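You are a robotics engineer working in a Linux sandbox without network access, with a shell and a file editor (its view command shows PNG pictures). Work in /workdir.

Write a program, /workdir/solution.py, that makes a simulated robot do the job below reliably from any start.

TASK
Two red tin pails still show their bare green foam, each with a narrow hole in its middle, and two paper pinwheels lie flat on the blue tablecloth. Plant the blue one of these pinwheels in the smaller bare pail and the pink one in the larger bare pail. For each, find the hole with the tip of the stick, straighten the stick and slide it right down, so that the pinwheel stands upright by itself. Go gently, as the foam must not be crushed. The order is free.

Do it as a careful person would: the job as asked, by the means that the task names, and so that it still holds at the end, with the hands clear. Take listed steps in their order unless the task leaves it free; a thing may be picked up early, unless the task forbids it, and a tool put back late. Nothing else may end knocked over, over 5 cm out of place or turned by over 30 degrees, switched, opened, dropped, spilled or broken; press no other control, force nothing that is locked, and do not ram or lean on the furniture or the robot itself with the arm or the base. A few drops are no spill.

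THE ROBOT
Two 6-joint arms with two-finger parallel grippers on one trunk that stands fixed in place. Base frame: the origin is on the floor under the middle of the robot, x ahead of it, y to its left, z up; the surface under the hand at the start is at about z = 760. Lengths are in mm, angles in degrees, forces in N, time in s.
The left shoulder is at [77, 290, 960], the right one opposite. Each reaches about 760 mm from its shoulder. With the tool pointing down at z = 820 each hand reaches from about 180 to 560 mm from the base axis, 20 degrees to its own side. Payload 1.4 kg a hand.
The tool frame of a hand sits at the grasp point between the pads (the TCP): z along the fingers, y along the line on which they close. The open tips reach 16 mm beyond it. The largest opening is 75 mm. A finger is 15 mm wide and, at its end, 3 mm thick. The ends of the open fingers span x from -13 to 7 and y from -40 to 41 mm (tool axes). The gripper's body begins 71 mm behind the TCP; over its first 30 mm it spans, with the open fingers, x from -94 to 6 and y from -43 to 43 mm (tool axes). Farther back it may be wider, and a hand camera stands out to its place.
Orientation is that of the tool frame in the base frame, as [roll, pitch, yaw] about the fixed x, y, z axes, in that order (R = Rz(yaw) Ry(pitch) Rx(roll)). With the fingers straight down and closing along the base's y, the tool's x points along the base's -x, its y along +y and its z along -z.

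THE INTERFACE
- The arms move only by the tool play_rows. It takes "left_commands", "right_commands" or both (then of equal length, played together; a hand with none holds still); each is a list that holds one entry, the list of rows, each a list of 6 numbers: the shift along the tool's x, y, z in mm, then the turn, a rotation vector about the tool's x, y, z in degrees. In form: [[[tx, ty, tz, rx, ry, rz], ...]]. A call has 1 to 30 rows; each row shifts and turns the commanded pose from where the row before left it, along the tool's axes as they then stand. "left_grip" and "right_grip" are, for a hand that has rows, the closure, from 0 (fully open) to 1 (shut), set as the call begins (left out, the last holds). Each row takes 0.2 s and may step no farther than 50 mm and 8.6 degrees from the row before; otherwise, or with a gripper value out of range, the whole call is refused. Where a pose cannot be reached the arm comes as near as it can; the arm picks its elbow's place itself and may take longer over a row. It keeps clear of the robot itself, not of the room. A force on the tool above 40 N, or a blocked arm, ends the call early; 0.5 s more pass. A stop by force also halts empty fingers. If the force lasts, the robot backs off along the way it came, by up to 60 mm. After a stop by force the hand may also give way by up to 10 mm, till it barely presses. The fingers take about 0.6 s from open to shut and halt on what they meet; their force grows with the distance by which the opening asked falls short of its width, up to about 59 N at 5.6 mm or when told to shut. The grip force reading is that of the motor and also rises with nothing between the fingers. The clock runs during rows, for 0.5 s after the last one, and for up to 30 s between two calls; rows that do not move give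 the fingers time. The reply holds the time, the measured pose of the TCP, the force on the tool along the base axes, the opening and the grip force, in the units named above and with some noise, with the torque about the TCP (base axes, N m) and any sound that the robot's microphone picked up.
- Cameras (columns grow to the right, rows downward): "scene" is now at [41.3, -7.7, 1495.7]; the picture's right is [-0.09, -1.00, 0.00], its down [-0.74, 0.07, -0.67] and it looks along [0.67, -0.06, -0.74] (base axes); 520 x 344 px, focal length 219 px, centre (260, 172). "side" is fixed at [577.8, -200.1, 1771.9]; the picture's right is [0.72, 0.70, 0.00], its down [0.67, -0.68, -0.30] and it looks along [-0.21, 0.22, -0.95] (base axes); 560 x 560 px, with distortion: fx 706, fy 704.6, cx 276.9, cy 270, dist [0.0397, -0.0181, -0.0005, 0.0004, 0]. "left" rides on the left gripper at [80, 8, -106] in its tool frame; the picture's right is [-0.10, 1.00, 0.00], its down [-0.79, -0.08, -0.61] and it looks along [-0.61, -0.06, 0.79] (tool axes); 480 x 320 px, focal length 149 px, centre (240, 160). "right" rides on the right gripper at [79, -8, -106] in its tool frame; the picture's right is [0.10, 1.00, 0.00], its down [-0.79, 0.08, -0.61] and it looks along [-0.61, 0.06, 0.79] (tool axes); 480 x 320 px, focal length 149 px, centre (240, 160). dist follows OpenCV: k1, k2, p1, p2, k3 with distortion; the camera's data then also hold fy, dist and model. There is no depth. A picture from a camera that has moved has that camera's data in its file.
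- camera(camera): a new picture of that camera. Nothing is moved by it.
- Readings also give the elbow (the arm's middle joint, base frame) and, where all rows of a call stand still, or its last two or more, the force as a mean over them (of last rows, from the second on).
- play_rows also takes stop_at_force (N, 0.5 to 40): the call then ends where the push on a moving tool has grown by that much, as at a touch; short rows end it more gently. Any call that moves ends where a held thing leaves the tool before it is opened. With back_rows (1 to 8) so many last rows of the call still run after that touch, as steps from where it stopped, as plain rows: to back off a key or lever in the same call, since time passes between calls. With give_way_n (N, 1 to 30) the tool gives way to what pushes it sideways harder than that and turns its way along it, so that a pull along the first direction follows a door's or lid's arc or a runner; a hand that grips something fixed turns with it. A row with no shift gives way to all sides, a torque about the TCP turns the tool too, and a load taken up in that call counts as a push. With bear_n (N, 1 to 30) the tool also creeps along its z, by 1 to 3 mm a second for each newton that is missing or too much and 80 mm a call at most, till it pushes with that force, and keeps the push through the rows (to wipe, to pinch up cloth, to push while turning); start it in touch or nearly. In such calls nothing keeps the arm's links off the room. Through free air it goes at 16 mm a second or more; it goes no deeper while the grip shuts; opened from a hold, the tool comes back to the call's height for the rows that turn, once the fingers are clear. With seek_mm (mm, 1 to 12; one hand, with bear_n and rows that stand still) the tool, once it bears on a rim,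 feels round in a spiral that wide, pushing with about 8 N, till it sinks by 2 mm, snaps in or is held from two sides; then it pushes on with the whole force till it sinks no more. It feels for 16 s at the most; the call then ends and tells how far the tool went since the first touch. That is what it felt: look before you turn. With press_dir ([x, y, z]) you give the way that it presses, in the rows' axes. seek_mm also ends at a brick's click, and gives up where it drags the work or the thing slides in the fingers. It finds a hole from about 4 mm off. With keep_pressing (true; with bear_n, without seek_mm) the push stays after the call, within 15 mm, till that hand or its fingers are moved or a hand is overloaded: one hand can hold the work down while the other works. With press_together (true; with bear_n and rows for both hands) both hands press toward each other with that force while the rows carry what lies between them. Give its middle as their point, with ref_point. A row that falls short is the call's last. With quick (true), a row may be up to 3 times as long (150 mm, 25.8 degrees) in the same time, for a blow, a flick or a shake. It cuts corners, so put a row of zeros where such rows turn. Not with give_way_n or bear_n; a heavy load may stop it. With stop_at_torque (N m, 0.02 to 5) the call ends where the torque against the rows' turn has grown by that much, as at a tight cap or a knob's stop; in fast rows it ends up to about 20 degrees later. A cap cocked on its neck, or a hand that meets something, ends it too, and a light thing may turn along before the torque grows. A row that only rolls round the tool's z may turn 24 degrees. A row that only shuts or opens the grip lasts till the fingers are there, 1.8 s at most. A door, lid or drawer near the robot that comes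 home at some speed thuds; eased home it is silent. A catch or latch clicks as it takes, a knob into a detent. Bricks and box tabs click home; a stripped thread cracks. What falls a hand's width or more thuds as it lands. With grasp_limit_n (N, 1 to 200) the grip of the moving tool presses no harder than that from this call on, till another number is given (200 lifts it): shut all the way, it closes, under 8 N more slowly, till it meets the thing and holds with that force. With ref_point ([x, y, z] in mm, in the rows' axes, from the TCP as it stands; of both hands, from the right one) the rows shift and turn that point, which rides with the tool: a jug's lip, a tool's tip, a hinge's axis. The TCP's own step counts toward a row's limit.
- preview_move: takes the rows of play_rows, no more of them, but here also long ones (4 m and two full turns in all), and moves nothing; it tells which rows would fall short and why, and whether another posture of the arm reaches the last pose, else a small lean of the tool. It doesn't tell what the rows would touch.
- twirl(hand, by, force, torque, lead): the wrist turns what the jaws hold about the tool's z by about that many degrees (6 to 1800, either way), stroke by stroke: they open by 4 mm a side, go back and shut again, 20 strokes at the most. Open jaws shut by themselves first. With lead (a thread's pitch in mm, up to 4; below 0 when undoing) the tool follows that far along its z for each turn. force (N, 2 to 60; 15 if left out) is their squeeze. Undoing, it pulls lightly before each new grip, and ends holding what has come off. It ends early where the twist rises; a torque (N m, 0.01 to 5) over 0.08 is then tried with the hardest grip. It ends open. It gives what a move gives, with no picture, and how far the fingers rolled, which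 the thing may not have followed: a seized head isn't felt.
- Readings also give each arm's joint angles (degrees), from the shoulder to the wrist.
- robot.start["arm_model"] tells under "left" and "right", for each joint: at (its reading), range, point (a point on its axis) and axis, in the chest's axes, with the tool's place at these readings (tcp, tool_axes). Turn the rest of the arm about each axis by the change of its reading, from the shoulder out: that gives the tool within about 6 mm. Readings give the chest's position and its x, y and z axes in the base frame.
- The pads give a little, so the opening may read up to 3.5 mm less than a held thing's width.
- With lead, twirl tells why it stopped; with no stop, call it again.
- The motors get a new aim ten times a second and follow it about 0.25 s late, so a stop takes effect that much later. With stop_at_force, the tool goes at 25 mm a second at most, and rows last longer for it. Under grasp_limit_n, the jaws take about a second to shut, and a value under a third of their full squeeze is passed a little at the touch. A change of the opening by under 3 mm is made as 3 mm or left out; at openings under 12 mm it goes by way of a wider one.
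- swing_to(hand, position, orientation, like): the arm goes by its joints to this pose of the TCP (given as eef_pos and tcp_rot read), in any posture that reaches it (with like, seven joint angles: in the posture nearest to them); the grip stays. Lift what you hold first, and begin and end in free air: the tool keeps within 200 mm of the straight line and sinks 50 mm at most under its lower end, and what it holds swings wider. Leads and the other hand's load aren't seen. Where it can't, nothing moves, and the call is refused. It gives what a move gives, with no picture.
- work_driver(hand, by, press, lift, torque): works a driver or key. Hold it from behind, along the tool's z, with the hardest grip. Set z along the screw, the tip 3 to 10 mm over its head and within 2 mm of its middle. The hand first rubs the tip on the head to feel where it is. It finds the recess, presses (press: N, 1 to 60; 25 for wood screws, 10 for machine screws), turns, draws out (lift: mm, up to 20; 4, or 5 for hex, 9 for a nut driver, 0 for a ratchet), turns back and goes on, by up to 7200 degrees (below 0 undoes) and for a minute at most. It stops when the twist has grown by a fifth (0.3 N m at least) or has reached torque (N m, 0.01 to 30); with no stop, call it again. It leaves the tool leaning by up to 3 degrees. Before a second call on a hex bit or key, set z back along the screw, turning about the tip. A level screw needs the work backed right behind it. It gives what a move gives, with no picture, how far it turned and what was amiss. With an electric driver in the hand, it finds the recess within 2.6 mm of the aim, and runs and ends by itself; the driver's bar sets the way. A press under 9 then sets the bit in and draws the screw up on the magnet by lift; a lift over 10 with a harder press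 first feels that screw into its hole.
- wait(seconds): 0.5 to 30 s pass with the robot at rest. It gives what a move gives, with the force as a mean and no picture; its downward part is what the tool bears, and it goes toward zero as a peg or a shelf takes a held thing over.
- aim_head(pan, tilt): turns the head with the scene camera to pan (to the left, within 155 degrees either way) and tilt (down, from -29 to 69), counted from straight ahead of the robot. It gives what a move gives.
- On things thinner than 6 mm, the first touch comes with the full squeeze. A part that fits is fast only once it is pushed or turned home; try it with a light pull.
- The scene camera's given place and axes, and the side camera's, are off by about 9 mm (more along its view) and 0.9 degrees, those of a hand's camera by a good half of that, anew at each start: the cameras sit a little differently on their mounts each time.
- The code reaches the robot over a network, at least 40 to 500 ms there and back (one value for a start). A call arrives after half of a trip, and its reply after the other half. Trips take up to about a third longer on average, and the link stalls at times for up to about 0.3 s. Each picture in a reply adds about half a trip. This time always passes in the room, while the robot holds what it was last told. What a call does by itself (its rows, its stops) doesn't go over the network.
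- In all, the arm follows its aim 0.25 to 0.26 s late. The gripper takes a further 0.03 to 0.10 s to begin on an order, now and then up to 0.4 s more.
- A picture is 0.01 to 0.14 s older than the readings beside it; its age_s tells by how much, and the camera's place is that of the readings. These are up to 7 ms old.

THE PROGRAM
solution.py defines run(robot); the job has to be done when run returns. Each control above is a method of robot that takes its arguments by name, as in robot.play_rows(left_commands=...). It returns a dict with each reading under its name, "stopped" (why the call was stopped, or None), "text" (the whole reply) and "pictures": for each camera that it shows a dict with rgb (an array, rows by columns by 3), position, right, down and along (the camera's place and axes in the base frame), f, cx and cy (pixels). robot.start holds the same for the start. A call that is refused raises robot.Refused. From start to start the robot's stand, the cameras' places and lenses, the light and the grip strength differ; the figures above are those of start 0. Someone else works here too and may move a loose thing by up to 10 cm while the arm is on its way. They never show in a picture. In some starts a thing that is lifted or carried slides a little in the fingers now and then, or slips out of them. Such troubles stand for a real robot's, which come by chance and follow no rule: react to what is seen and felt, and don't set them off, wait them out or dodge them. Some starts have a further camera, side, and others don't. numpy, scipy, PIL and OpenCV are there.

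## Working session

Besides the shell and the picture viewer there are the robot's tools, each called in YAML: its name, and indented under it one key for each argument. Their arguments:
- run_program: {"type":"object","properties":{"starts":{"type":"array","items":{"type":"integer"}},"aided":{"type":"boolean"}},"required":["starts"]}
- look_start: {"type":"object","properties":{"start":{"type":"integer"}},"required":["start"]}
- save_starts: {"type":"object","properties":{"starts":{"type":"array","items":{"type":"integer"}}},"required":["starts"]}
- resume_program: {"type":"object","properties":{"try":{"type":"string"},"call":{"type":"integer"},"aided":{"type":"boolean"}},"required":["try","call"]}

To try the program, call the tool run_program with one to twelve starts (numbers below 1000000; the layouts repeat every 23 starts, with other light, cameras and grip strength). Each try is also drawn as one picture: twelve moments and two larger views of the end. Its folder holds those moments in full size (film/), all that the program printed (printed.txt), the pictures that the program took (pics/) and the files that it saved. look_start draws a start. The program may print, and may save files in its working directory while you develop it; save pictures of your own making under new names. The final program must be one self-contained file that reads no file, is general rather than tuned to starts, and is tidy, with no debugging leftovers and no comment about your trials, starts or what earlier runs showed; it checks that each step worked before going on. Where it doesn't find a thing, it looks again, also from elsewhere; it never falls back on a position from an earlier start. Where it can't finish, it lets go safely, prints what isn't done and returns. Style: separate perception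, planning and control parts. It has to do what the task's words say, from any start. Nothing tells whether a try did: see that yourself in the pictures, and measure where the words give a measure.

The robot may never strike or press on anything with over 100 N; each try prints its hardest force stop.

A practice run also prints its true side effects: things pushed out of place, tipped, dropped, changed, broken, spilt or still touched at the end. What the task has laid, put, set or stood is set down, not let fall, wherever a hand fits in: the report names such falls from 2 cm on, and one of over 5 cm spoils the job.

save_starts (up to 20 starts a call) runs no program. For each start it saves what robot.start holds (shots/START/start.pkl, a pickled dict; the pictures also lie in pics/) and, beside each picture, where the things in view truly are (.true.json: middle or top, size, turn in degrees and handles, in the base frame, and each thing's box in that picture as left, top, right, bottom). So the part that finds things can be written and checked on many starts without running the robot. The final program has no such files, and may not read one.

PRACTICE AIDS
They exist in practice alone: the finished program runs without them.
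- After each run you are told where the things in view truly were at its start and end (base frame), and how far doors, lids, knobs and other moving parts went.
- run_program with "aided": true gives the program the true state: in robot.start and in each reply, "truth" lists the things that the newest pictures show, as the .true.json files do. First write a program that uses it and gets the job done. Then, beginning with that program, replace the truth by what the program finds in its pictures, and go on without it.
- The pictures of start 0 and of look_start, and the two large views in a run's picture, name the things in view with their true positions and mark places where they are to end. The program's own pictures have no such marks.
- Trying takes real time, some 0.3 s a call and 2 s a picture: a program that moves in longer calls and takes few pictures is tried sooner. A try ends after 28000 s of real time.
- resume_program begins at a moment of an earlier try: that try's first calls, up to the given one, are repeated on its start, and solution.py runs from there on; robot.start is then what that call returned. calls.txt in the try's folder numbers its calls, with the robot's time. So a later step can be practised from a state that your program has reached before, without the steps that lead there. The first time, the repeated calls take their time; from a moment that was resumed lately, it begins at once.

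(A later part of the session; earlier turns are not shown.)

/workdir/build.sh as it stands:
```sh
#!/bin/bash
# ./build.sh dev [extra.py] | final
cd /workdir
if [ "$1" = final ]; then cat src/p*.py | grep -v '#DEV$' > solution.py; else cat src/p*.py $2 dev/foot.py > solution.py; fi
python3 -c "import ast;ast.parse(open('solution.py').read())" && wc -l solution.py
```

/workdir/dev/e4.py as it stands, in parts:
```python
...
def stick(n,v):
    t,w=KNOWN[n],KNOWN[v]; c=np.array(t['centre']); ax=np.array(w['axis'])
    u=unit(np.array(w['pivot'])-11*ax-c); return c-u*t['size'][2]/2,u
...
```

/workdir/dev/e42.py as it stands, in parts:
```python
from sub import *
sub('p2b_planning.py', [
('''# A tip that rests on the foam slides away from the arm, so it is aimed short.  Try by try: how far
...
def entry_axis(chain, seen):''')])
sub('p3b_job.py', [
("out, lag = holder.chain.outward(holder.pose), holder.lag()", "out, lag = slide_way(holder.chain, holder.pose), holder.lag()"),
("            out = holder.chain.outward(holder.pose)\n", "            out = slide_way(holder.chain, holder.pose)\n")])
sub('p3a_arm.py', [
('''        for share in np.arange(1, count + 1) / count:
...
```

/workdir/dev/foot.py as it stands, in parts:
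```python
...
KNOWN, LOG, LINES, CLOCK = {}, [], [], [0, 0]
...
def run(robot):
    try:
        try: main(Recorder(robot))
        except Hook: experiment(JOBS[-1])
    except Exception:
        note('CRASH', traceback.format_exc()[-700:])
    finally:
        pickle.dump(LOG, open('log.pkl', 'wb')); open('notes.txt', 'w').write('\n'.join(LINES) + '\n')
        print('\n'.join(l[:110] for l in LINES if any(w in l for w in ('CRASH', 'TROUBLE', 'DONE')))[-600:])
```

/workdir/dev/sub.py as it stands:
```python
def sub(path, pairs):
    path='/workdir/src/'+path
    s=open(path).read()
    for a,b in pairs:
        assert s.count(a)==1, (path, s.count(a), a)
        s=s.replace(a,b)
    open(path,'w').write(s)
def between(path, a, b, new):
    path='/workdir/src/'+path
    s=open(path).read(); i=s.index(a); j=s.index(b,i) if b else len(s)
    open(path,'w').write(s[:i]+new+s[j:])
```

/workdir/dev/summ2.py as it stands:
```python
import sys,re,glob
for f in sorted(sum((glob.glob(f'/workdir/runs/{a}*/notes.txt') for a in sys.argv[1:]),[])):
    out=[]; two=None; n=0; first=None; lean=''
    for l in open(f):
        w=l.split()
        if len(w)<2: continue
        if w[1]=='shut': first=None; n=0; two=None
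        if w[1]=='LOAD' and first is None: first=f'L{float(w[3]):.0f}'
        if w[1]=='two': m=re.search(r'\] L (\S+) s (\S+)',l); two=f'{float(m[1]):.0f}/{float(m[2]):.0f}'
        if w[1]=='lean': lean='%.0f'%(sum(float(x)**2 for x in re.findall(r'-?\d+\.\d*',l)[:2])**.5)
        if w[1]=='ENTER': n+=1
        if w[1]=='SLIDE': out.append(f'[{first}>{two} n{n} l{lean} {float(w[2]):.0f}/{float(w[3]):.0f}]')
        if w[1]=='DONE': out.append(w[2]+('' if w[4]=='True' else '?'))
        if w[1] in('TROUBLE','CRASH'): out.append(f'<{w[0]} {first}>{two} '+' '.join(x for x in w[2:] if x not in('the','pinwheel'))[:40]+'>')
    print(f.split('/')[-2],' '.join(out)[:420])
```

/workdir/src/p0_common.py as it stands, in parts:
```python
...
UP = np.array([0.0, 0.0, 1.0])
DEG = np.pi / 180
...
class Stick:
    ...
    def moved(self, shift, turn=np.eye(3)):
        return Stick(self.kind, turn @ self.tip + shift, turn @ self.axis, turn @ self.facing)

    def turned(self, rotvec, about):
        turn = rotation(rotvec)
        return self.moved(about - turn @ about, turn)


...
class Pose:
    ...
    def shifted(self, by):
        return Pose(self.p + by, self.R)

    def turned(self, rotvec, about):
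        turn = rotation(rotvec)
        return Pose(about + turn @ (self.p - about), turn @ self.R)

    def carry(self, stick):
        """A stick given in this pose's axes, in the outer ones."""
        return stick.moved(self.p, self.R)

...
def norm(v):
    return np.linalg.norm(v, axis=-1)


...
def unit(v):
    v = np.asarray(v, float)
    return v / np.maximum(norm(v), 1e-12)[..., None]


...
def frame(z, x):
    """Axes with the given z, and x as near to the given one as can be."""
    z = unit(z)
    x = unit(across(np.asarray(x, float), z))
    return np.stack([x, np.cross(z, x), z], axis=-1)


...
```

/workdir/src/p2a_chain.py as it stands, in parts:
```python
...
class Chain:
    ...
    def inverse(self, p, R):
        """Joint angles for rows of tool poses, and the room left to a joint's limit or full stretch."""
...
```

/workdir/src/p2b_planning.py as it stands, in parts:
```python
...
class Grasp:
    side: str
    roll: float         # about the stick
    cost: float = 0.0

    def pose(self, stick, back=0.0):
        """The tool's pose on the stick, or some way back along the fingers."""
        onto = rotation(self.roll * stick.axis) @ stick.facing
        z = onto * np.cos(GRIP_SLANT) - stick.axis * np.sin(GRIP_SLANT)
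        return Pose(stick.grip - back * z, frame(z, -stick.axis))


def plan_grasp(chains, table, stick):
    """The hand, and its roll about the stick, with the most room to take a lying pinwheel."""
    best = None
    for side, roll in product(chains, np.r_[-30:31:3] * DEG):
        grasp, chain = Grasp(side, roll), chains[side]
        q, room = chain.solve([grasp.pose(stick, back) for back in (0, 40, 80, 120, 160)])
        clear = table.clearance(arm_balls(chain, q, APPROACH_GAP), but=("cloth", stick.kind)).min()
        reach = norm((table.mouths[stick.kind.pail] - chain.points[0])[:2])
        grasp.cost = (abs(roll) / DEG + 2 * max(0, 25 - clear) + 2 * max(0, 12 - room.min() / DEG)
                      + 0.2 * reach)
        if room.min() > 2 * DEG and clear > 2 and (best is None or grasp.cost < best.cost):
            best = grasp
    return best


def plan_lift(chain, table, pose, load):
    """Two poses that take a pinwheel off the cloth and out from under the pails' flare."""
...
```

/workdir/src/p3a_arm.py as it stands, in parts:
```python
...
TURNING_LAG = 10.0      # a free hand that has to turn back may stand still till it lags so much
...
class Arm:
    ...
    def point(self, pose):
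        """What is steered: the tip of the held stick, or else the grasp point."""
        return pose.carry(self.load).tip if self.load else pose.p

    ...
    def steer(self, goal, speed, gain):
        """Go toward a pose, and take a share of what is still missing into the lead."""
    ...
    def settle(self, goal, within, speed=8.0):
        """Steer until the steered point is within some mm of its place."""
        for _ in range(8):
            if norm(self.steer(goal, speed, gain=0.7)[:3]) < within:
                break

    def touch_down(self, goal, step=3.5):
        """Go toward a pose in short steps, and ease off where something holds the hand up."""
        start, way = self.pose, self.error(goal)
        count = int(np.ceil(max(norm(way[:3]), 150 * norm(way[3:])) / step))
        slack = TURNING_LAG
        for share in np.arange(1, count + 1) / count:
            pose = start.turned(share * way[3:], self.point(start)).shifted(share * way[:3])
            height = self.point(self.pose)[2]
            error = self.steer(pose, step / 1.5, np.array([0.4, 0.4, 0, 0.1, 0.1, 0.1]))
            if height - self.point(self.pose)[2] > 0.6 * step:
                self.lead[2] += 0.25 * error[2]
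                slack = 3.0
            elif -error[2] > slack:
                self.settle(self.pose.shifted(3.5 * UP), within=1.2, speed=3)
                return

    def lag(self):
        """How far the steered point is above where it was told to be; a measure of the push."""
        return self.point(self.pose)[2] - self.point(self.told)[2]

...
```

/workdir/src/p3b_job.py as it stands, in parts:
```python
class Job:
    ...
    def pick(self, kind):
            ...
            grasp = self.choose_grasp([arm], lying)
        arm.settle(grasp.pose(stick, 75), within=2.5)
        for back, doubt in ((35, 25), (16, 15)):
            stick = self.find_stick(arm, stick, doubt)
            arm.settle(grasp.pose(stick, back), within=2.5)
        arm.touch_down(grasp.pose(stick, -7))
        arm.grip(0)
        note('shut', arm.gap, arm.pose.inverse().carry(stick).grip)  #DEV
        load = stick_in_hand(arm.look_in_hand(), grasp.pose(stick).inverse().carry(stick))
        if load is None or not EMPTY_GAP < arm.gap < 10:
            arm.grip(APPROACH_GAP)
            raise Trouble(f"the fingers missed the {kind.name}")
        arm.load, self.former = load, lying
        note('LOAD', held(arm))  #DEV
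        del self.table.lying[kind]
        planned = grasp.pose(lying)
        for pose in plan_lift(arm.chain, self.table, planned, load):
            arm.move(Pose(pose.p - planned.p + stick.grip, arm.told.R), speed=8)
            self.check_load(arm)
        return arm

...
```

View /workdir/dev/m.png

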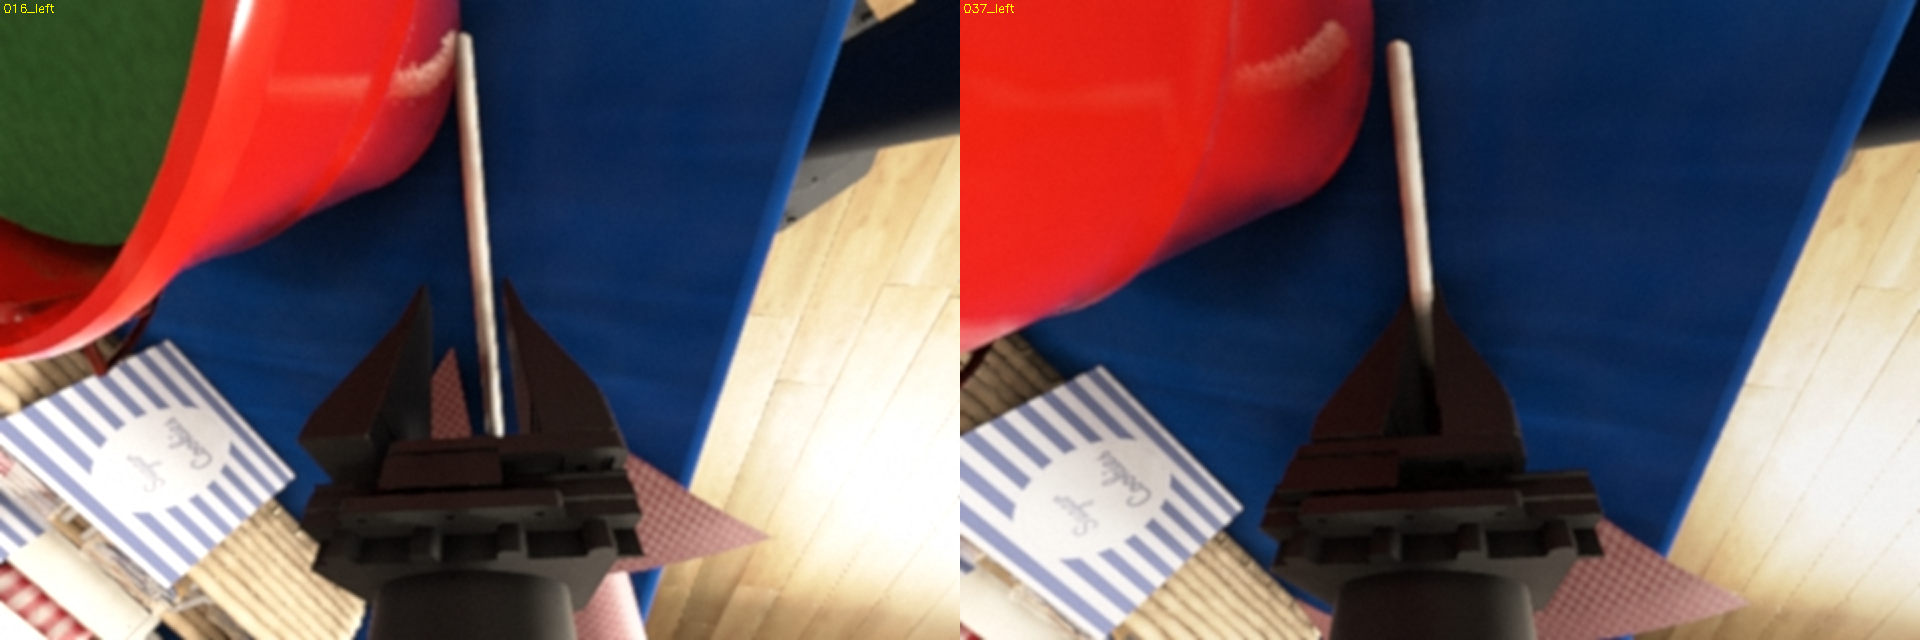

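```bash
cd /workdir/dev && cat > e43.py <<'E'
from sub import *
between('p3a_arm.py', '    def touch_down(', '    def lag(', '''    def touch_down(self, goal, step=3.5):
        """Go toward a pose in short steps, and ease off where something holds the hand up."""
        start, way, slack = self.pose, self.error(goal), TURNING_LAG

        def pose_at(share):
            return start.turned(share * way[3:], self.point(start)).shifted(share * way[:3])

        count = int(np.ceil(max(norm(way[:3]), 150 * norm(way[3:])) / step))
        for share in np.arange(1, count + 1) / count:
            height = self.point(self.pose)[2]
            error = self.steer(pose_at(share), step / 1.5, np.array([0.4, 0.4, 0, 0.1, 0.1, 0.1]))
            if height - self.point(self.pose)[2] > 0.6 * step:
                self.lead[2] += 0.25 * error[2]
                slack = 3.0
            elif -error[2] > slack:
                self.settle(pose_at(share + (3.5 - error[2]) / way[2]), within=1.5, speed=3)
                return

''')
sub('p2b_planning.py', [
('''    roll: float         # about the stick
    cost: float = 0.0

    def pose(self, stick, back=0.0):
        """The tool's pose on the stick, or some way back along the fingers."""
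''', '''    roll: float         # about the stick
    aside: np.ndarray   # so that the fingers, as they shut, draw the stick off the nearest pail

    def pose(self, stick, back=0.0):
        """The tool's pose on the stick, or some way back along the fingers."""
'''),
('''        return Pose(stick.grip - back * z, frame(z, -stick.axis))
''', '''        return Pose(stick.grip + self.aside - back * z, frame(z, -stick.axis))

    def load(self, stick):
        """The stick in the shut fingers, in the tool's axes."""
        return self.pose(stick).inverse().carry(stick.moved(self.aside))
'''),
('''    best = None
    for side, roll in product(chains, np.r_[-30:31:3] * DEG):
        grasp, chain = Grasp(side, roll), chains[side]
''', '''    nearest = min(table.mouths.values(), key=lambda mouth: norm(mouth - stick.tip))
    sideways = unit(np.cross(stick.axis, UP))
    aside = 3.5 * sideways * np.sign(sideways @ (stick.tip - nearest))
    best = (np.inf, None)
    for side, roll in product(chains, np.r_[-30:31:3] * DEG):
        grasp, chain = Grasp(side, roll, aside), chains[side]
'''),
('''        grasp.cost = (abs(roll) / DEG + 2 * max(0, 25 - clear) + 2 * max(0, 12 - room.min() / DEG)
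                      + 0.2 * reach)
        if room.min() > 2 * DEG and clear > 2 and (best is None or grasp.cost < best.cost):
            best = grasp
    return best
''', '''        cost = (abs(roll) / DEG + 2 * max(0, 25 - clear) + 2 * max(0, 12 - room.min() / DEG)
                + 0.2 * reach)
        if room.min() > 2 * DEG and clear > 2 and cost < best[0]:
            best = (cost, grasp)
    return best[1]
''')])
sub('p3b_job.py', [("grasp.pose(stick).inverse().carry(stick))", "grasp.load(stick))"),
("Pose(pose.p - planned.p + stick.grip, arm.told.R)", "Pose(pose.p + stick.grip - lying.grip, arm.told.R)"),
('''        planned = grasp.pose(lying)
        for pose in plan_lift(arm.chain, self.table, planned, load):''', '''        for pose in plan_lift(arm.chain, self.table, grasp.pose(lying), load):''')])
sub('../dev/foot.py', [("print('\\n'.join(l[:110] for l in LINES if any(w in l for w in ('CRASH', 'TROUBLE', 'DONE')))[-600:])", "print('\\n'.join(l[:110] for l in LINES if 'CRASH' in l)[-600:])")])
E
python3 e43.py; cd ..; ./build.sh dev
```

```text
1600 solution.py
```

run_program:
  starts: [1003,1012,1013,1015,1016,1019,5011,77777]
  aided: true

```text
start 1003: the program ran to its end; ended at 324 s after 262 calls; force stops 0; side effects: none; picture: runs/027_start1003/film.png
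truly, at the start (base frame, mm): small blue pinwheel middle [432.0, -240.0, 793.0], turned 5.0 degrees; medium pink pinwheel middle [485.0, 251.0, 797.0], turned -172.0 degrees; right small pinwheel vanes middle [443.0, -372.0, 790.0], turned to 7.3 degrees (shut 0.0, open 360.0); floral foam block middle [600.0, -175.0, 810.0], turned -90.0 degrees; small tin pail middle [600.0, -175.0, 823.0], turned -90.0 degrees; floral foam block middle [580.0, 90.0, 818.0], turned -88.0 degrees; medium tin pail middle [580.0, 90.0, 831.0], turned -90.0 degrees; right small pail handle middle [641.0, -175.0, 827.0], turned to -0.0 degrees (shut 0.0, open 266.0); left medium pail handle middle [628.0, 90.0, 828.0], turned to -0.0 degrees (shut 0.0, open 276.0); left medium pinwheel vanes middle [465.0, 392.0, 793.0], turned to 9.2 degrees (shut 0.0, open 360.0)
truly, at the end (base frame, mm): small blue pinwheel middle [605.0, -171.0, 930.0], turned 143.0 degrees; medium pink pinwheel middle [581.0, 90.0, 940.0], turned 60.0 degrees
truly, parts that move: right small pinwheel vanes turns from 0 (shut) to 360 (open) degrees: 7.3 at the start, 6.5 to 12.5 on the way, 12.4 at the end; right small pail handle turns from 0 (shut) to 266 (open) degrees: -0 at the start, -0 to -0 on the way, -0 at the end; left medium pail handle turns from 0 (shut) to 276 (open) degrees: -0 at the start, -0 to -0 on the way, -0 at the end; left medium pinwheel vanes turns from 0 (shut) to 360 (open) degrees: 9.2 at the start, 4.4 to 9.2 on the way, 4.5 at the end

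start 1012: the program ran to its end; ended at 414 s after 257 calls; force stops 0; side effects: none; picture: runs/027_start1012/film.png
truly, at the start (base frame, mm): small blue pinwheel middle [382.0, -240.0, 793.0], turned 5.0 degrees; medium pink pinwheel middle [435.0, 251.0, 797.0], turned -172.0 degrees; medium left foam hole top [530.0, 90.0, 785.0], turned -88.0 degrees; right small pinwheel vanes middle [393.0, -372.0, 790.0], turned to 7.3 degrees (shut 0.0, open 360.0); floral foam block middle [530.0, 90.0, 818.0], turned -88.0 degrees; floral foam block middle [550.0, -175.0, 810.0], turned -90.0 degrees; medium tin pail middle [530.0, 90.0, 831.0], turned -90.0 degrees; small tin pail middle [550.0, -175.0, 823.0], turned -90.0 degrees; right small pail handle middle [591.0, -175.0, 827.0], turned to -0.0 degrees (shut 0.0, open 266.0); left medium pail handle middle [578.0, 90.0, 828.0], turned to -0.0 degrees (shut 0.0, open 276.0); left medium pinwheel vanes middle [415.0, 392.0, 793.0], turned to 9.2 degrees (shut 0.0, open 360.0)
truly, at the end (base frame, mm): small blue pinwheel middle [550.0, -174.0, 930.0], turned 138.0 degrees; medium pink pinwheel middle [531.0, 90.0, 940.0], turned 55.0 degrees; medium left foam hole top [530.0, 90.0, 785.0], turned -87.0 degrees; right small pinwheel vanes middle [568.0, -154.0, 1059.0], turned to 13.8 degrees (shut 0.0, open 360.0); side plate middle [430.0, -740.0, 770.0], turned -90.0 degrees; side plate middle [430.0, 740.0, 770.0], turned -90.0 degrees; floral foam block middle [549.0, -175.0, 810.0], turned -88.0 degrees; small tin pail middle [550.0, -175.0, 823.0], turned -90.0 degrees
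truly, parts that move: right small pinwheel vanes turns from 0 (shut) to 360 (open) degrees: 7.3 at the start, 6.9 to 13.8 on the way, 13.8 at the end; right small pail handle turns from 0 (shut) to 266 (open) degrees: -0 at the start, -0 to -0 on the way, -0 at the end; left medium pail handle turns from 0 (shut) to 276 (open) degrees: -0 at the start, -0 to -0 on the way, -0 at the end; left medium pinwheel vanes turns from 0 (shut) to 360 (open) degrees: 9.2 at the start, 0.6 to 19.5 on the way, 10.6 at the end

start 1013: the program ran to its end; ended at 267 s after 203 calls; force stops 0; side effects: none; picture: runs/027_start1013/film.png
truly, at the start (base frame, mm): small blue pinwheel middle [482.0, -240.0, 793.0], turned 5.0 degrees; medium pink pinwheel middle [535.0, 251.0, 797.0], turned -172.0 degrees; right small pinwheel vanes middle [493.0, -372.0, 790.0], turned to 7.3 degrees (shut 0.0, open 360.0); floral foam block middle [630.0, 90.0, 818.0], turned -88.0 degrees; medium tin pail middle [630.0, 90.0, 831.0], turned -90.0 degrees
truly, at the end (base frame, mm): small blue pinwheel middle [651.0, -174.0, 930.0], turned 133.0 degrees; medium pink pinwheel middle [630.0, 91.0, 940.0], turned 90.0 degrees
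truly, parts that move: right small pinwheel vanes turns from 0 (shut) to 360 (open) degrees: 7.3 at the start, 6.6 to 10.4 on the way, 10.4 at the end; left medium pinwheel vanes turns from 0 (shut) to 360 (open) degrees: 9.2 at the start, 0.5 to 9.2 on the way, 0.7 at the end; left medium pail handle turns from 0 (shut) to 276 (open) degrees: -0 at the start, -0 to -0 on the way, -0 at the end; right small pail handle turns from 0 (shut) to 266 (open) degrees: -0 at the start, -0 to -0 on the way, -0 at the end

start 1015: the program ran to its end; ended at 454 s after 267 calls; force stops 0; side effects: none; picture: runs/027_start1015/film.png
truly, at the start (base frame, mm): small blue pinwheel middle [382.0, -240.0, 793.0], turned 5.0 degrees; medium pink pinwheel middle [435.0, 251.0, 797.0], turned -172.0 degrees; floral foam block middle [550.0, -175.0, 810.0], turned -90.0 degrees; small tin pail middle [550.0, -175.0, 823.0], turned -90.0 degrees; right small pinwheel vanes middle [393.0, -372.0, 790.0], turned to 7.3 degrees (shut 0.0, open 360.0); floral foam block middle [530.0, 90.0, 818.0], turned -88.0 degrees; medium tin pail middle [530.0, 90.0, 831.0], turned -90.0 degrees; right small pail handle middle [591.0, -175.0, 827.0], turned to -0.0 degrees (shut 0.0, open 266.0); left medium pail handle middle [578.0, 90.0, 828.0], turned to -0.0 degrees (shut 0.0, open 276.0); left medium pinwheel vanes middle [415.0, 392.0, 793.0], turned to 9.2 degrees (shut 0.0, open 360.0)
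truly, at the end (base frame, mm): small blue pinwheel middle [553.0, -170.0, 930.0], turned 143.0 degrees; medium pink pinwheel middle [532.0, 90.0, 940.0], turned 48.0 degrees; right small pinwheel vanes middle [570.0, -148.0, 1059.0], turned to 7.5 degrees (shut 0.0, open 360.0); side plate middle [430.0, 740.0, 770.0], turned -90.0 degrees; small tin pail middle [550.0, -175.0, 823.0], turned -90.0 degrees; floral foam block middle [552.0, -171.0, 810.0], turned -89.0 degrees; side plate middle [430.0, -740.0, 770.0], turned -90.0 degrees
truly, parts that move: right small pinwheel vanes turns from 0 (shut) to 360 (open) degrees: 7.3 at the start, 7.3 to 7.6 on the way, 7.5 at the end; right small pail handle turns from 0 (shut) to 266 (open) degrees: -0 at the start, -0 to -0 on the way, -0 at the end; left medium pail handle turns from 0 (shut) to 276 (open) degrees: -0 at the start, -0 to -0 on the way, -0 at the end; left medium pinwheel vanes turns from 0 (shut) to 360 (open) degrees: 9.2 at the start, 4 to 9.2 on the way, 4.3 at the end

start 1016: the program ran to its end; ended at 680 s after 516 calls; force stops 0; side effects: none; picture: runs/027_start1016/film.png
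truly, at the start (base frame, mm): small blue pinwheel middle [482.0, -240.0, 793.0], turned 5.0 degrees; medium pink pinwheel middle [535.0, 251.0, 797.0], turned -172.0 degrees; floral foam block middle [630.0, 90.0, 818.0], turned -88.0 degrees; medium tin pail middle [630.0, 90.0, 831.0], turned -90.0 degrees; right small pinwheel vanes middle [493.0, -372.0, 790.0], turned to 7.3 degrees (shut 0.0, open 360.0); left medium pinwheel vanes middle [515.0, 392.0, 793.0], turned to 9.2 degrees (shut 0.0, open 360.0); floral foam block middle [650.0, -175.0, 810.0], turned -90.0 degrees; small tin pail middle [650.0, -175.0, 823.0], turned -90.0 degrees; left medium pail handle middle [678.0, 90.0, 828.0], turned to -0.0 degrees (shut 0.0, open 276.0); right small pail handle middle [691.0, -175.0, 827.0], turned to -0.0 degrees (shut 0.0, open 266.0)
truly, at the end (base frame, mm): small blue pinwheel middle [657.0, -171.0, 930.0], turned 122.0 degrees; medium pink pinwheel middle [630.0, 91.0, 940.0], turned 83.0 degrees
truly, parts that move: right small pinwheel vanes turns from 0 (shut) to 360 (open) degrees: 7.3 at the start, 7.3 to 14.9 on the way, 14.9 at the end; left medium pinwheel vanes turns from 0 (shut) to 360 (open) degrees: 9.2 at the start, 5.1 to 9.2 on the way, 5.5 at the end; left medium pail handle turns from 0 (shut) to 276 (open) degrees: -0 at the start, -0 to -0 on the way, -0 at the end; right small pail handle turns from 0 (shut) to 266 (open) degrees: -0 at the start, -0 to -0 on the way, -0 at the end

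start 1019: the program ran to its end; ended at 441 s after 327 calls; force stops 0; side effects: none; picture: runs/027_start1019/film.png
truly, at the start (base frame, mm): small blue pinwheel middle [482.0, -240.0, 793.0], turned 5.0 degrees; medium pink pinwheel middle [535.0, 251.0, 797.0], turned -172.0 degrees; right small pinwheel vanes middle [493.0, -372.0, 790.0], turned to 7.3 degrees (shut 0.0, open 360.0); floral foam block middle [630.0, 90.0, 818.0], turned -88.0 degrees; medium tin pail middle [630.0, 90.0, 831.0], turned -90.0 degrees
truly, at the end (base frame, mm): small blue pinwheel middle [651.0, -176.0, 930.0], turned 97.0 degrees; medium pink pinwheel middle [633.0, 87.0, 940.0], turned 60.0 degrees
truly, parts that move: right small pinwheel vanes turns from 0 (shut) to 360 (open) degrees: 7.3 at the start, 5.7 to 19.7 on the way, 19.7 at the end; left medium pinwheel vanes turns from 0 (shut) to 360 (open) degrees: 9.2 at the start, 6.1 to 21.8 on the way, 20.3 at the end; left medium pail handle turns from 0 (shut) to 276 (open) degrees: -0 at the start, -0 to -0 on the way, -0 at the end; right small pail handle turns from 0 (shut) to 266 (open) degrees: -0 at the start, -0 to -0 on the way, -0 at the end

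start 5011: the program ran to its end; ended at 523 s after 278 calls; force stops 0; side effects: none; picture: runs/027_start5011/film.png
truly, at the start (base frame, mm): small blue pinwheel middle [432.0, -240.0, 793.0], turned 5.0 degrees; medium pink pinwheel middle [485.0, 251.0, 797.0], turned -172.0 degrees; right small pinwheel vanes middle [443.0, -372.0, 790.0], turned to 7.3 degrees (shut 0.0, open 360.0); floral foam block middle [580.0, 90.0, 818.0], turned -88.0 degrees; medium tin pail middle [580.0, 90.0, 831.0], turned -90.0 degrees; left medium pinwheel vanes middle [465.0, 392.0, 793.0], turned to 9.2 degrees (shut 0.0, open 360.0); left medium pail handle middle [628.0, 90.0, 828.0], turned to -0.0 degrees (shut 0.0, open 276.0); side plate middle [480.0, -740.0, 770.0], turned -90.0 degrees
truly, at the end (base frame, mm): small blue pinwheel middle [601.0, -173.0, 930.0], turned 130.0 degrees; medium pink pinwheel middle [583.0, 91.0, 940.0], turned 42.0 degrees
truly, parts that move: right small pinwheel vanes turns from 0 (shut) to 360 (open) degrees: 7.3 at the start, 4.6 to 10.8 on the way, 10.8 at the end; left medium pinwheel vanes turns from 0 (shut) to 360 (open) degrees: 9.2 at the start, 9 to 17.7 on the way, 16.4 at the end; left medium pail handle turns from 0 (shut) to 276 (open) degrees: -0 at the start, -0 to -0 on the way, -0 at the end; right small pail handle turns from 0 (shut) to 266 (open) degrees: -0 at the start, -0 to -0 on the way, -0 at the end

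start 77777: the program ran to its end; ended at 634 s after 484 calls; force stops 0; side effects: none; picture: runs/027_start77777/film.png
truly, at the start (base frame, mm): small blue pinwheel middle [432.0, -240.0, 793.0], turned 5.0 degrees; medium pink pinwheel middle [485.0, 251.0, 797.0], turned -172.0 degrees; right small pinwheel vanes middle [443.0, -372.0, 790.0], turned to 7.3 degrees (shut 0.0, open 360.0); floral foam block middle [600.0, -175.0, 810.0], turned -90.0 degrees; small tin pail middle [600.0, -175.0, 823.0], turned -90.0 degrees; floral foam block middle [580.0, 90.0, 818.0], turned -88.0 degrees; medium tin pail middle [580.0, 90.0, 831.0], turned -90.0 degrees; right small pail handle middle [641.0, -175.0, 827.0], turned to -0.0 degrees (shut 0.0, open 266.0); left medium pail handle middle [628.0, 90.0, 828.0], turned to -0.0 degrees (shut 0.0, open 276.0); left medium pinwheel vanes middle [465.0, 392.0, 793.0], turned to 9.2 degrees (shut 0.0, open 360.0)
truly, at the end (base frame, mm): small blue pinwheel middle [601.0, -175.0, 930.0], turned 142.0 degrees; medium pink pinwheel middle [587.0, 87.0, 940.0], turned 59.0 degrees; medium left foam hole top [586.0, 87.0, 785.0], turned -90.0 degrees
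truly, parts that move: right small pinwheel vanes turns from 0 (shut) to 360 (open) degrees: 7.3 at the start, 4.5 to 14.9 on the way, 9 at the end; right small pail handle turns from 0 (shut) to 266 (open) degrees: -0 at the start, -0 to -0 on the way, -0 at the end; left medium pail handle turns from 0 (shut) to 276 (open) degrees: -0 at the start, -0 to -0 on the way, -0 at the end; left medium pinwheel vanes turns from 0 (shut) to 360 (open) degrees: 9.2 at the start, 7.1 to 10.4 on the way, 7.3 at the end
```

```bash
cd /workdir && python3 dev/summ2.py 027 && wc -l src/* && cat build.sh
```

```text
027_start1003 [L112>107/28 n1 l6 87/88] pink [L107>101/29 n3 l6 70/70] blue
027_start1012 <44 L111>106/12 pink has slid in fingers> [L107>102/28 n1 l6 70/70] blue [L109>100/28 n1 l6 84/85] pink
027_start1013 [L113>110/29 n1 l4 87/87] pink [L109>107/28 n1 l6 70/69] blue
027_start1015 [L110>106/25 n1 l6 87/86] pink [L106>102/25 n3 l6 70/68] blue
027_start1016 [L113>119/29 n1 l6 87/86] pink <440 L106>96/26 tip doesn't find hole> <447 L106>96/26 right arm was stopped: stopped in row 12> [L106>96/25 n9 l2 70/69] blue
027_start1019 <65 L110>100/2 pink has slid in fingers> [L108>98/28 n1 l6 70/70] blue [L111>116/31 n2 l2 87/86] pink
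027_start5011 <44 L106>101/17 pink has slid in fingers> [L110>114/31 n1 l6 70/69] blue [L108>101/26 n1 l6 85/86] pink
027_start77777 <308 L108>103/25 tip doesn't find hole> [L108>102/26 n9 l6 87/88] pink [L105>116/30 n1 l6 70/69] blue
  160 src/p0_common.py
  493 src/p1_perception.py
   75 src/p2a_chain.py
  345 src/p2b_planning.py
  154 src/p3a_arm.py
  308 src/p3b_job.py
 1535 total
#!/bin/bash
# ./build.sh dev [extra.py] | final
cd /workdir
if [ "$1" = final ]; then cat src/p*.py | grep -v '#DEV$' > solution.py; else cat src/p*.py $2 dev/foot.py > solution.py; fi
python3 -c "import ast;ast.parse(open('solution.py').read())" && wc -l solution.py
```

```bash
cd /workdir && cat src/p0_common.py src/p3b_job.py
```

```text
"""Plant two paper pinwheels in the foam of two tin pails.

For each pinwheel: find it with the head camera, pick it up by the stick, carry it upright to its
pail, steer the tip into the hole while the cameras of both hands watch, slide it down and let go.
The arms' readings are only roughly true, so all fine work is measured against the foam itself.

Parts: shared geometry, perception, planning, control.  Lengths are in mm, angles in radians.
"""
from dataclasses import dataclass
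from itertools import product

import cv2
import numpy as np
from scipy import ndimage
from scipy.optimize import least_squares
from scipy.spatial.distance import cdist
from scipy.spatial.transform import Rotation

# ======================================================================================
# Shared geometry and the sizes of the things
# ======================================================================================

UP = np.array([0.0, 0.0, 1.0])
DEG = np.pi / 180
TABLE = 760.0           # height of the tablecloth
WORK_RADIUS = 950.0     # about the base, beyond which nothing is looked for
STICK_RADIUS = 4.0
HOLE_RADIUS = 4.5
HUB_INSET = 15.0        # from the stick's top end to the hub
VANE_OFFSET = 26.0      # from the stick's axis to the middle of the vanes
LYING_SLOPE = 10.2 * DEG  # of the stick of a pinwheel that lies on its vanes


@dataclass(frozen=True)
class PailKind:
    name: str
    foam_radius: float
    foam_height: float
    rim_radius: float
    rim_height: float
    foot_radius: float
    hole_depth: float


@dataclass(frozen=True)
class PinwheelKind:
    name: str
    length: float
    vane_radius: float
    grip_at: float      # how far from its tip the stick is taken
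    pail: PailKind


SMALL = PailKind("smaller pail", 66.0, 95.0, 81.0, 126.0, 58.0, 70.0)
LARGE = PailKind("larger pail", 89.5, 112.0, 107.0, 143.0, 76.0, 87.0)
PINK = PinwheelKind("pink pinwheel", 310.0, 130.0, 114.0, LARGE)
BLUE = PinwheelKind("blue pinwheel", 290.0, 115.0, 110.0, SMALL)


@dataclass
class Stick:
    """A pinwheel's pose: its tip, the way from the tip to the hub, and the way the vanes face."""
    kind: PinwheelKind
    tip: np.ndarray
    axis: np.ndarray
    facing: np.ndarray

    def at(self, along):
        return self.tip + np.multiply.outer(along, self.axis)

    @property
    def grip(self):
        return self.at(self.kind.grip_at)

    def nearest(self, point):
        return self.at((point - self.tip) @ self.axis)

    def moved(self, shift, turn=np.eye(3)):
        return Stick(self.kind, turn @ self.tip + shift, turn @ self.axis, turn @ self.facing)

    def turned(self, rotvec, about):
        turn = rotation(rotvec)
        return self.moved(about - turn @ about, turn)


@dataclass
class Pose:
    p: np.ndarray
    R: np.ndarray

    def shifted(self, by):
        return Pose(self.p + by, self.R)

    def turned(self, rotvec, about):
        turn = rotation(rotvec)
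        return Pose(about + turn @ (self.p - about), turn @ self.R)

    def carry(self, stick):
        """A stick given in this pose's axes, in the outer ones."""
        return stick.moved(self.p, self.R)

    def inverse(self):
        return Pose(-self.p @ self.R, self.R.T)

    def error_to(self, other):
        return np.r_[other.p - self.p, rotvec_of(other.R @ self.R.T)]

    def plus(self, twist):
        return Pose(self.p + twist[:3], rotation(twist[3:]) @ self.R)


def norm(v):
    return np.linalg.norm(v, axis=-1)


def dot(a, b):
    return np.sum(a * b, axis=-1)


def unit(v):
    v = np.asarray(v, float)
    return v / np.maximum(norm(v), 1e-12)[..., None]


def across(v, axis):
    """The part of v at right angles to a unit axis."""
    return v - dot(v, axis)[..., None] * axis


def heading(azimuth):
    return np.stack([np.cos(azimuth), np.sin(azimuth), np.zeros_like(azimuth)], axis=-1)


def rotation(rotvec):
    return Rotation.from_rotvec(rotvec).as_matrix()


def rotvec_of(R):
    return Rotation.from_matrix(R).as_rotvec()


def apply(R, v):
    return np.einsum("...ij,...j->...i", R, v)


def frame(z, x):
    """Axes with the given z, and x as near to the given one as can be."""
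    z = unit(z)
    x = unit(across(np.asarray(x, float), z))
    return np.stack([x, np.cross(z, x), z], axis=-1)


def angle_about(axis, a, b):
    return np.arctan2(dot(axis, np.cross(a, b)), dot(a, b) - dot(a, axis) * dot(b, axis))


def angle_between(a, b):
    return np.arccos(np.clip(dot(unit(a), unit(b)), -1, 1))


class Job:
    """The steps of the job, each with its check, and what is done when one doesn't work out."""

    def __init__(self, robot):
        self.robot = robot
        self.arms = {side: Arm(robot, side) for side in ("left", "right")}
        self.table = Table()
        self.to_do = [PINK, BLUE]
        self.former = None      # how the held pinwheel lay

    def other(self, arm):
        return self.arms["left" if arm.side == "right" else "right"]

    def holder(self):
        return next((arm for arm in self.arms.values() if arm.load), None)

    # ------------------------------------------------------------------------ getting about

    def travel(self, arm, q):
        route = plan_route(arm.chain, self.table, arm.q, q, arm.gap, arm.load,
                           [self.other(arm).balls()])
        if route is None:
            raise Trouble(f"the {arm.side} arm has no clear way")
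        arm.follow(route)

    def park(self):
        """Take the empty hands out of the way."""
        for arm in self.arms.values():
            pose = rest_pose(arm.chain)
            if not arm.load and norm(arm.told.p - pose.p) > 20:
                self.travel(arm, arm.joints(pose))

    def loose(self):
        """The pinwheels that are neither planted nor held."""
        holder = self.holder()
        return [kind for kind in self.to_do if not (holder and holder.load.kind is kind)]

    def survey(self):
        """Find the pails and the loose pinwheels with the head, turning it till all are seen."""
        mouths, lying = {}, {}
        for pan, tilt in ((0, 55), (20, 62), (-20, 62), (0, 42), (45, 55), (-45, 55)):
            self.robot.aim_head(pan=pan, tilt=tilt)
            view = View.of(self.robot.camera(camera="scene")["pictures"]["scene"])
            seen = survey_pails(view)
            for kind in self.loose():
                mouth = seen.get(kind.pail)
                if mouth is not None and stands_in_hole(view.placed(view.p - mouth, view.R), kind):
                    foot = mouth - kind.pail.hole_depth * UP
                    self.table.planted.setdefault(kind, Stick(kind, foot, UP, heading(0.0)))
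                    self.to_do.remove(kind)
            mouths = {**seen, **mouths}
            if not all(kind in lying for kind in self.loose()):
                lying = {**survey_pinwheels(view), **lying}
            if set(self.loose()) <= set(lying) and all(kind.pail in mouths for kind in self.to_do):
                break
        self.table.update(mouths, {kind: lying[kind] for kind in self.loose() if kind in lying})
        note('survey', {k.name: m for k, m in mouths.items()}, {k.name: (s.tip, s.axis) for k, s in lying.items()})  #DEV

    # ------------------------------------------------------------------------ picking up

    def find_stick(self, arm, expected, doubt, longer=0.0):
        seen = lying_stick(arm.look(), expected, doubt, longer)
        if seen is None:
            raise Trouble(f"the {expected.kind.name} isn't where it was")
        off = seen.grip - expected.grip
        note('stick', seen.tip - expected.tip)  #DEV
        if norm(across(off, expected.axis)) > doubt or abs(off @ expected.axis) > doubt + longer:
            raise Trouble(f"the {expected.kind.name} has moved")
        return seen

    def choose_grasp(self, arms, lying):
        grasp = plan_grasp({arm.side: arm.chain for arm in arms}, self.table, lying)
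        if grasp is None:
            raise Trouble(f"there is no room to take the {lying.kind.name}")
        note('grasp', grasp)  #DEV
        return grasp

    def pick(self, kind):
        lying = self.table.lying[kind]
        grasp = self.choose_grasp(self.arms.values(), lying)
        arm, level = self.arms[grasp.side], unit(across(lying.axis, UP))
        arm.grip(APPROACH_GAP)
        self.travel(arm, arm.joints(grasp.pose(lying, 180).shifted(-55 * level)))
        stick = self.find_stick(arm, lying, doubt=65, longer=40)
        unseen = (lying.tip - stick.tip) @ level
        if unseen > 25:
            lying = lying.moved(-unseen * level)
            grasp = self.choose_grasp([arm], lying)
        arm.settle(grasp.pose(stick, 75), within=2.5)
        for back, doubt in ((35, 25), (16, 15)):
            stick = self.find_stick(arm, stick, doubt)
            arm.settle(grasp.pose(stick, back), within=2.5)
        arm.touch_down(grasp.pose(stick, -7))
        arm.grip(0)
        note('shut', arm.gap, arm.pose.inverse().carry(stick).grip)  #DEV
        load = stick_in_hand(arm.look_in_hand(), grasp.load(stick))
        if load is None or not EMPTY_GAP < arm.gap < 10:
            arm.grip(APPROACH_GAP)
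            raise Trouble(f"the fingers missed the {kind.name}")
        arm.load, self.former = load, lying
        note('LOAD', held(arm))  #DEV
        del self.table.lying[kind]
        for pose in plan_lift(arm.chain, self.table, grasp.pose(lying), load):
            arm.move(Pose(pose.p + stick.grip - lying.grip, arm.told.R), speed=8)
            self.check_load(arm)
        return arm

    def check_load(self, arm):
        """See how the stick now lies in the fingers."""
        if arm.gap < EMPTY_GAP:
            raise Trouble(f"the {arm.load.kind.name} has left the fingers")
        load = stick_in_hand(arm.look_in_hand(), arm.load)
        if load is None: note('TROUBLE load not seen')  #DEV
        arm.load = load or arm.load
        note('LOAD', held(arm))  #DEV

    def set_down(self, holder):
        """Lay the held pinwheel on the cloth again."""
        holder.load = holder.load.moved(-holder.load.nearest(np.zeros(3)))
        pose = plan_set_down(holder.chain, self.table, holder.load, self.former)
        if pose is None:
            raise Trouble(f"there is no room to lay the {holder.load.kind.name} down")
        self.travel(holder, holder.joints(pose.shifted(150 * UP)))
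        holder.settle(pose.shifted(35 * UP), within=4)
        self.table.lying[holder.load.kind] = pose.carry(holder.load)
        holder.load = None
        holder.touch_down(pose.shifted(-10 * UP))
        holder.grip(APPROACH_GAP)
        self.back_off()

    # ------------------------------------------------------------------------ planting

    def find_foam(self, arm, pail):
        foam = locate_foam(arm.look(), pail, self.table.mouths[pail])
        if foam is None:
            raise Trouble(f"the {arm.side} hand doesn't see the {pail.name}")
        return foam

    def sight(self, holder, watched=True):
        """The held stick relative to the mouth of its hole, seen from one hand or from both."""
        if holder.gap < EMPTY_GAP:
            raise Trouble(f"the {holder.load.kind.name} has left the fingers")
        pail = holder.load.kind.pail
        own = self.find_foam(holder, pail).local_view()
        tool = holder.tool_of(own)
        stick = tool.carry(holder.load)
        if watched:
            views = [own, self.find_foam(self.other(holder), pail).local_view()]
            guess = stick  #DEV
            stick = held_stick(views, tool, holder.load)
            if stick is None:
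                raise Trouble("the stick is out of sight")
            holder.load = tool.inverse().carry(stick)
            note('two', stick.tip - guess.tip, held(holder))  #DEV
            self.check_hold(holder)
            if norm(stick.tip[:2]) > 45:
                raise Trouble(f"the {pail.name} has moved")
        note('sight', stick.tip, stick.axis[:2] / DEG, truth(stick.kind))  #DEV
        return Sighting(stick, holder.pose, holder.point(holder.pose) - stick.tip)

    def check_hold(self, holder):
        kind = holder.load.kind
        if not fit_to_plant(holder.chain, holder.load):
            raise Misheld(f"the {kind.name} has slid in the fingers")

    def bring(self, holder):
        """Carry the stick upright to just over its hole, and set the other hand to watch."""
        pail, watcher, table = holder.load.kind.pail, self.other(holder), self.table
        for _ in range(3):
            self.check_hold(holder)
            plan = plan_planting(holder.chain, watcher.chain, table, holder.load)
            if plan is None:
                raise Misheld(f"there is no room at the {pail.name}")
            pose = stage_pose(holder.load, table.mouths[pail], plan.yaw, STAGES[0])
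            self.travel(holder, holder.joints(pose))
            self.check_load(holder)
            shift = across(self.find_foam(holder, pail).mouth - table.mouths[pail], UP)
            table.mouths[pail] = table.mouths[pail] + shift
            note('foam', shift, plan.yaw / DEG, holder.q / DEG)  #DEV
            if norm(shift) < 12:
                break
        watcher.grip(0)
        self.travel(watcher, plan.watch)
        for short, above in STAGES[1:]:
            seen = self.sight(holder, watched=False)
            holder.settle(seen.aim(above * UP - short * heading(plan.yaw)), within=4)

    def feel_for_hole(self, holder, mouth):
        """Let the tip come down on the foam and slide a little; True if it sinks in."""
        out, lag = slide_way(holder.chain, holder.pose), holder.lag()
        for _ in range(12):
            holder.play([holder.told.shifted(-2.2 * UP)])
            tip = holder.point(holder.pose) - mouth
            note('press', np.array([tip @ out, tip @ np.cross(UP, out), tip[2]]), 'lag', holder.lag(), holder.force)  #DEV
            if tip[2] < -6 or tip @ out > 3.5 or holder.lag() > lag + GENTLE_LAG:
                break
        note('ENTER', tip[2] < -4.5, np.array([tip @ out, tip @ np.cross(UP, out), tip[2]]))  #DEV
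        return tip[2] < -4.5

    def seen_in_hole(self, holder, axis):
        kind = holder.load.kind
        view = self.find_foam(self.other(holder), kind.pail).local_view()
        note('INHOLE', stands_in_hole(view, kind, axis))  #DEV
        return stands_in_hole(view, kind, axis)

    def find_hole(self, holder):
        """Put the tip of the leaning stick into the hole; gives the last sighting."""
        seen = self.sight(holder)
        for short, aside in ENTRY_AIMS:
            out = slide_way(holder.chain, holder.pose)
            target = aside * np.cross(UP, out) - short * out
            leaning = entry_axis(holder.chain, seen)
            note("lean", leaning / DEG)  #DEV
            holder.settle(seen.aim(target + RUN_IN * UP, leaning), within=3, speed=5)
            for above in (22, 8):
                holder.creep(seen.aim(target + above * UP, leaning), step=-3)
                seen = self.sight(holder)
            holder.creep(seen.aim(target + 1.5 * UP, leaning), step=-3)
            if self.feel_for_hole(holder, seen.mouth) and self.seen_in_hole(holder, leaning):
                return seen
            holder.move(holder.told.shifted(RUN_IN * UP), speed=5)
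            seen = self.sight(holder)
        raise Trouble("the tip doesn't find the hole")

    def slide_down(self, holder, seen):
        """Straighten the stick while it goes down the hole."""
        kind = holder.load.kind
        hole = across(holder.point(holder.pose) - seen.mouth, UP)
        reach = depth_in_reach(holder.load)
        holder.creep(seen.aim(hole - reach * UP), step=-3.5, turn_gain=0.3)
        depth = seen.mouth[2] - holder.point(holder.pose)[2]
        self.other(holder).look(); note('SLIDE', reach, depth, holder.lag(), holder.force, truth(kind))  #DEV
        if depth < kind.pail.hole_depth - LAST_DROP - 2:
            holder.creep(seen.aim(hole + 15 * UP), step=5, turn_gain=0.3)
            raise Misheld(f"the {kind.name} doesn't go right down")

    def release(self, holder):
        kind, facing = holder.load.kind, unit(across(holder.pose.carry(holder.load).facing, UP))
        holder.grip(26)
        holder.load = None
        holder.move(clear_of_stick(holder.told), speed=8)
        foot = self.table.mouths[kind.pail] - kind.pail.hole_depth * UP
        self.table.planted[kind] = Stick(kind, foot, UP, facing)
        stands = stands_in_hole(self.find_foam(self.other(holder), kind.pail).local_view(), kind)
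        note('DONE', kind.name, stands, truth(kind))  #DEV
        if not stands:
            raise Trouble(f"the {kind.name} isn't seen to stand")
        self.to_do.remove(kind)

    # ------------------------------------------------------------------------ the whole job

    def back_off(self):
        """Raise the hands, and what they hold, over the pails' rims."""
        for arm in self.arms.values():
            if arm.gap < EMPTY_GAP:
                arm.load = None
            upright = arm.load and arm.told.carry(arm.load).axis[2] > 0.7
            rise = TABLE + (195 if upright else 250) - (arm.point(arm.told) if upright else arm.told.p)[2]
            if rise > 20:
                way = UP if arm.load or arm.told.R[2, 2] > -0.7 else -arm.told.R[:, 2]
                arm.move(arm.told.shifted(min(rise, 140) * way), speed=8)

    def plant_next(self):
        holder = self.holder()
        self.park()
        self.survey()
        if not self.to_do:
            return
        if not holder:
            ready = [kind for kind in self.table.lying if kind.pail in self.table.mouths]
            if not ready:
                raise Trouble("no loose pinwheel with a bare pail is in sight")
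            self.to_do.sort(key=lambda kind: kind is ready[0])     # the other one has the next turn
            holder = self.pick(ready[0])
        self.bring(holder)
        self.slide_down(holder, self.find_hole(holder))
        self.release(holder)

    def attempt(self, step, *arguments):
        """Do a step; gives what went wrong, if anything did."""
        try:
            step(*arguments)
        except (Trouble, self.robot.Refused, ValueError) as trouble:
            note('TROUBLE', trouble if isinstance(trouble, Trouble) else traceback.format_exc()[-600:])  #DEV
            return trouble
        return None

    def work(self):
        setbacks = 0            # with the present hold
        for _ in range(12):
            trouble = self.attempt(self.plant_next)
            if not self.to_do:
                break
            if trouble:
                self.attempt(self.back_off)
            setbacks = setbacks + 1 if self.holder() else 0
            if self.holder() and (isinstance(trouble, Misheld) or setbacks > 2):
                self.attempt(self.park)
                self.attempt(self.set_down, self.holder())
        if self.holder():
            self.attempt(self.set_down, self.holder())
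        self.attempt(self.park)
        for kind in self.to_do:
            print(f"Not done: the {kind.name} isn't known to stand in the {kind.pail.name}: {trouble}.")


def run(robot):
    Job(robot).work()
```

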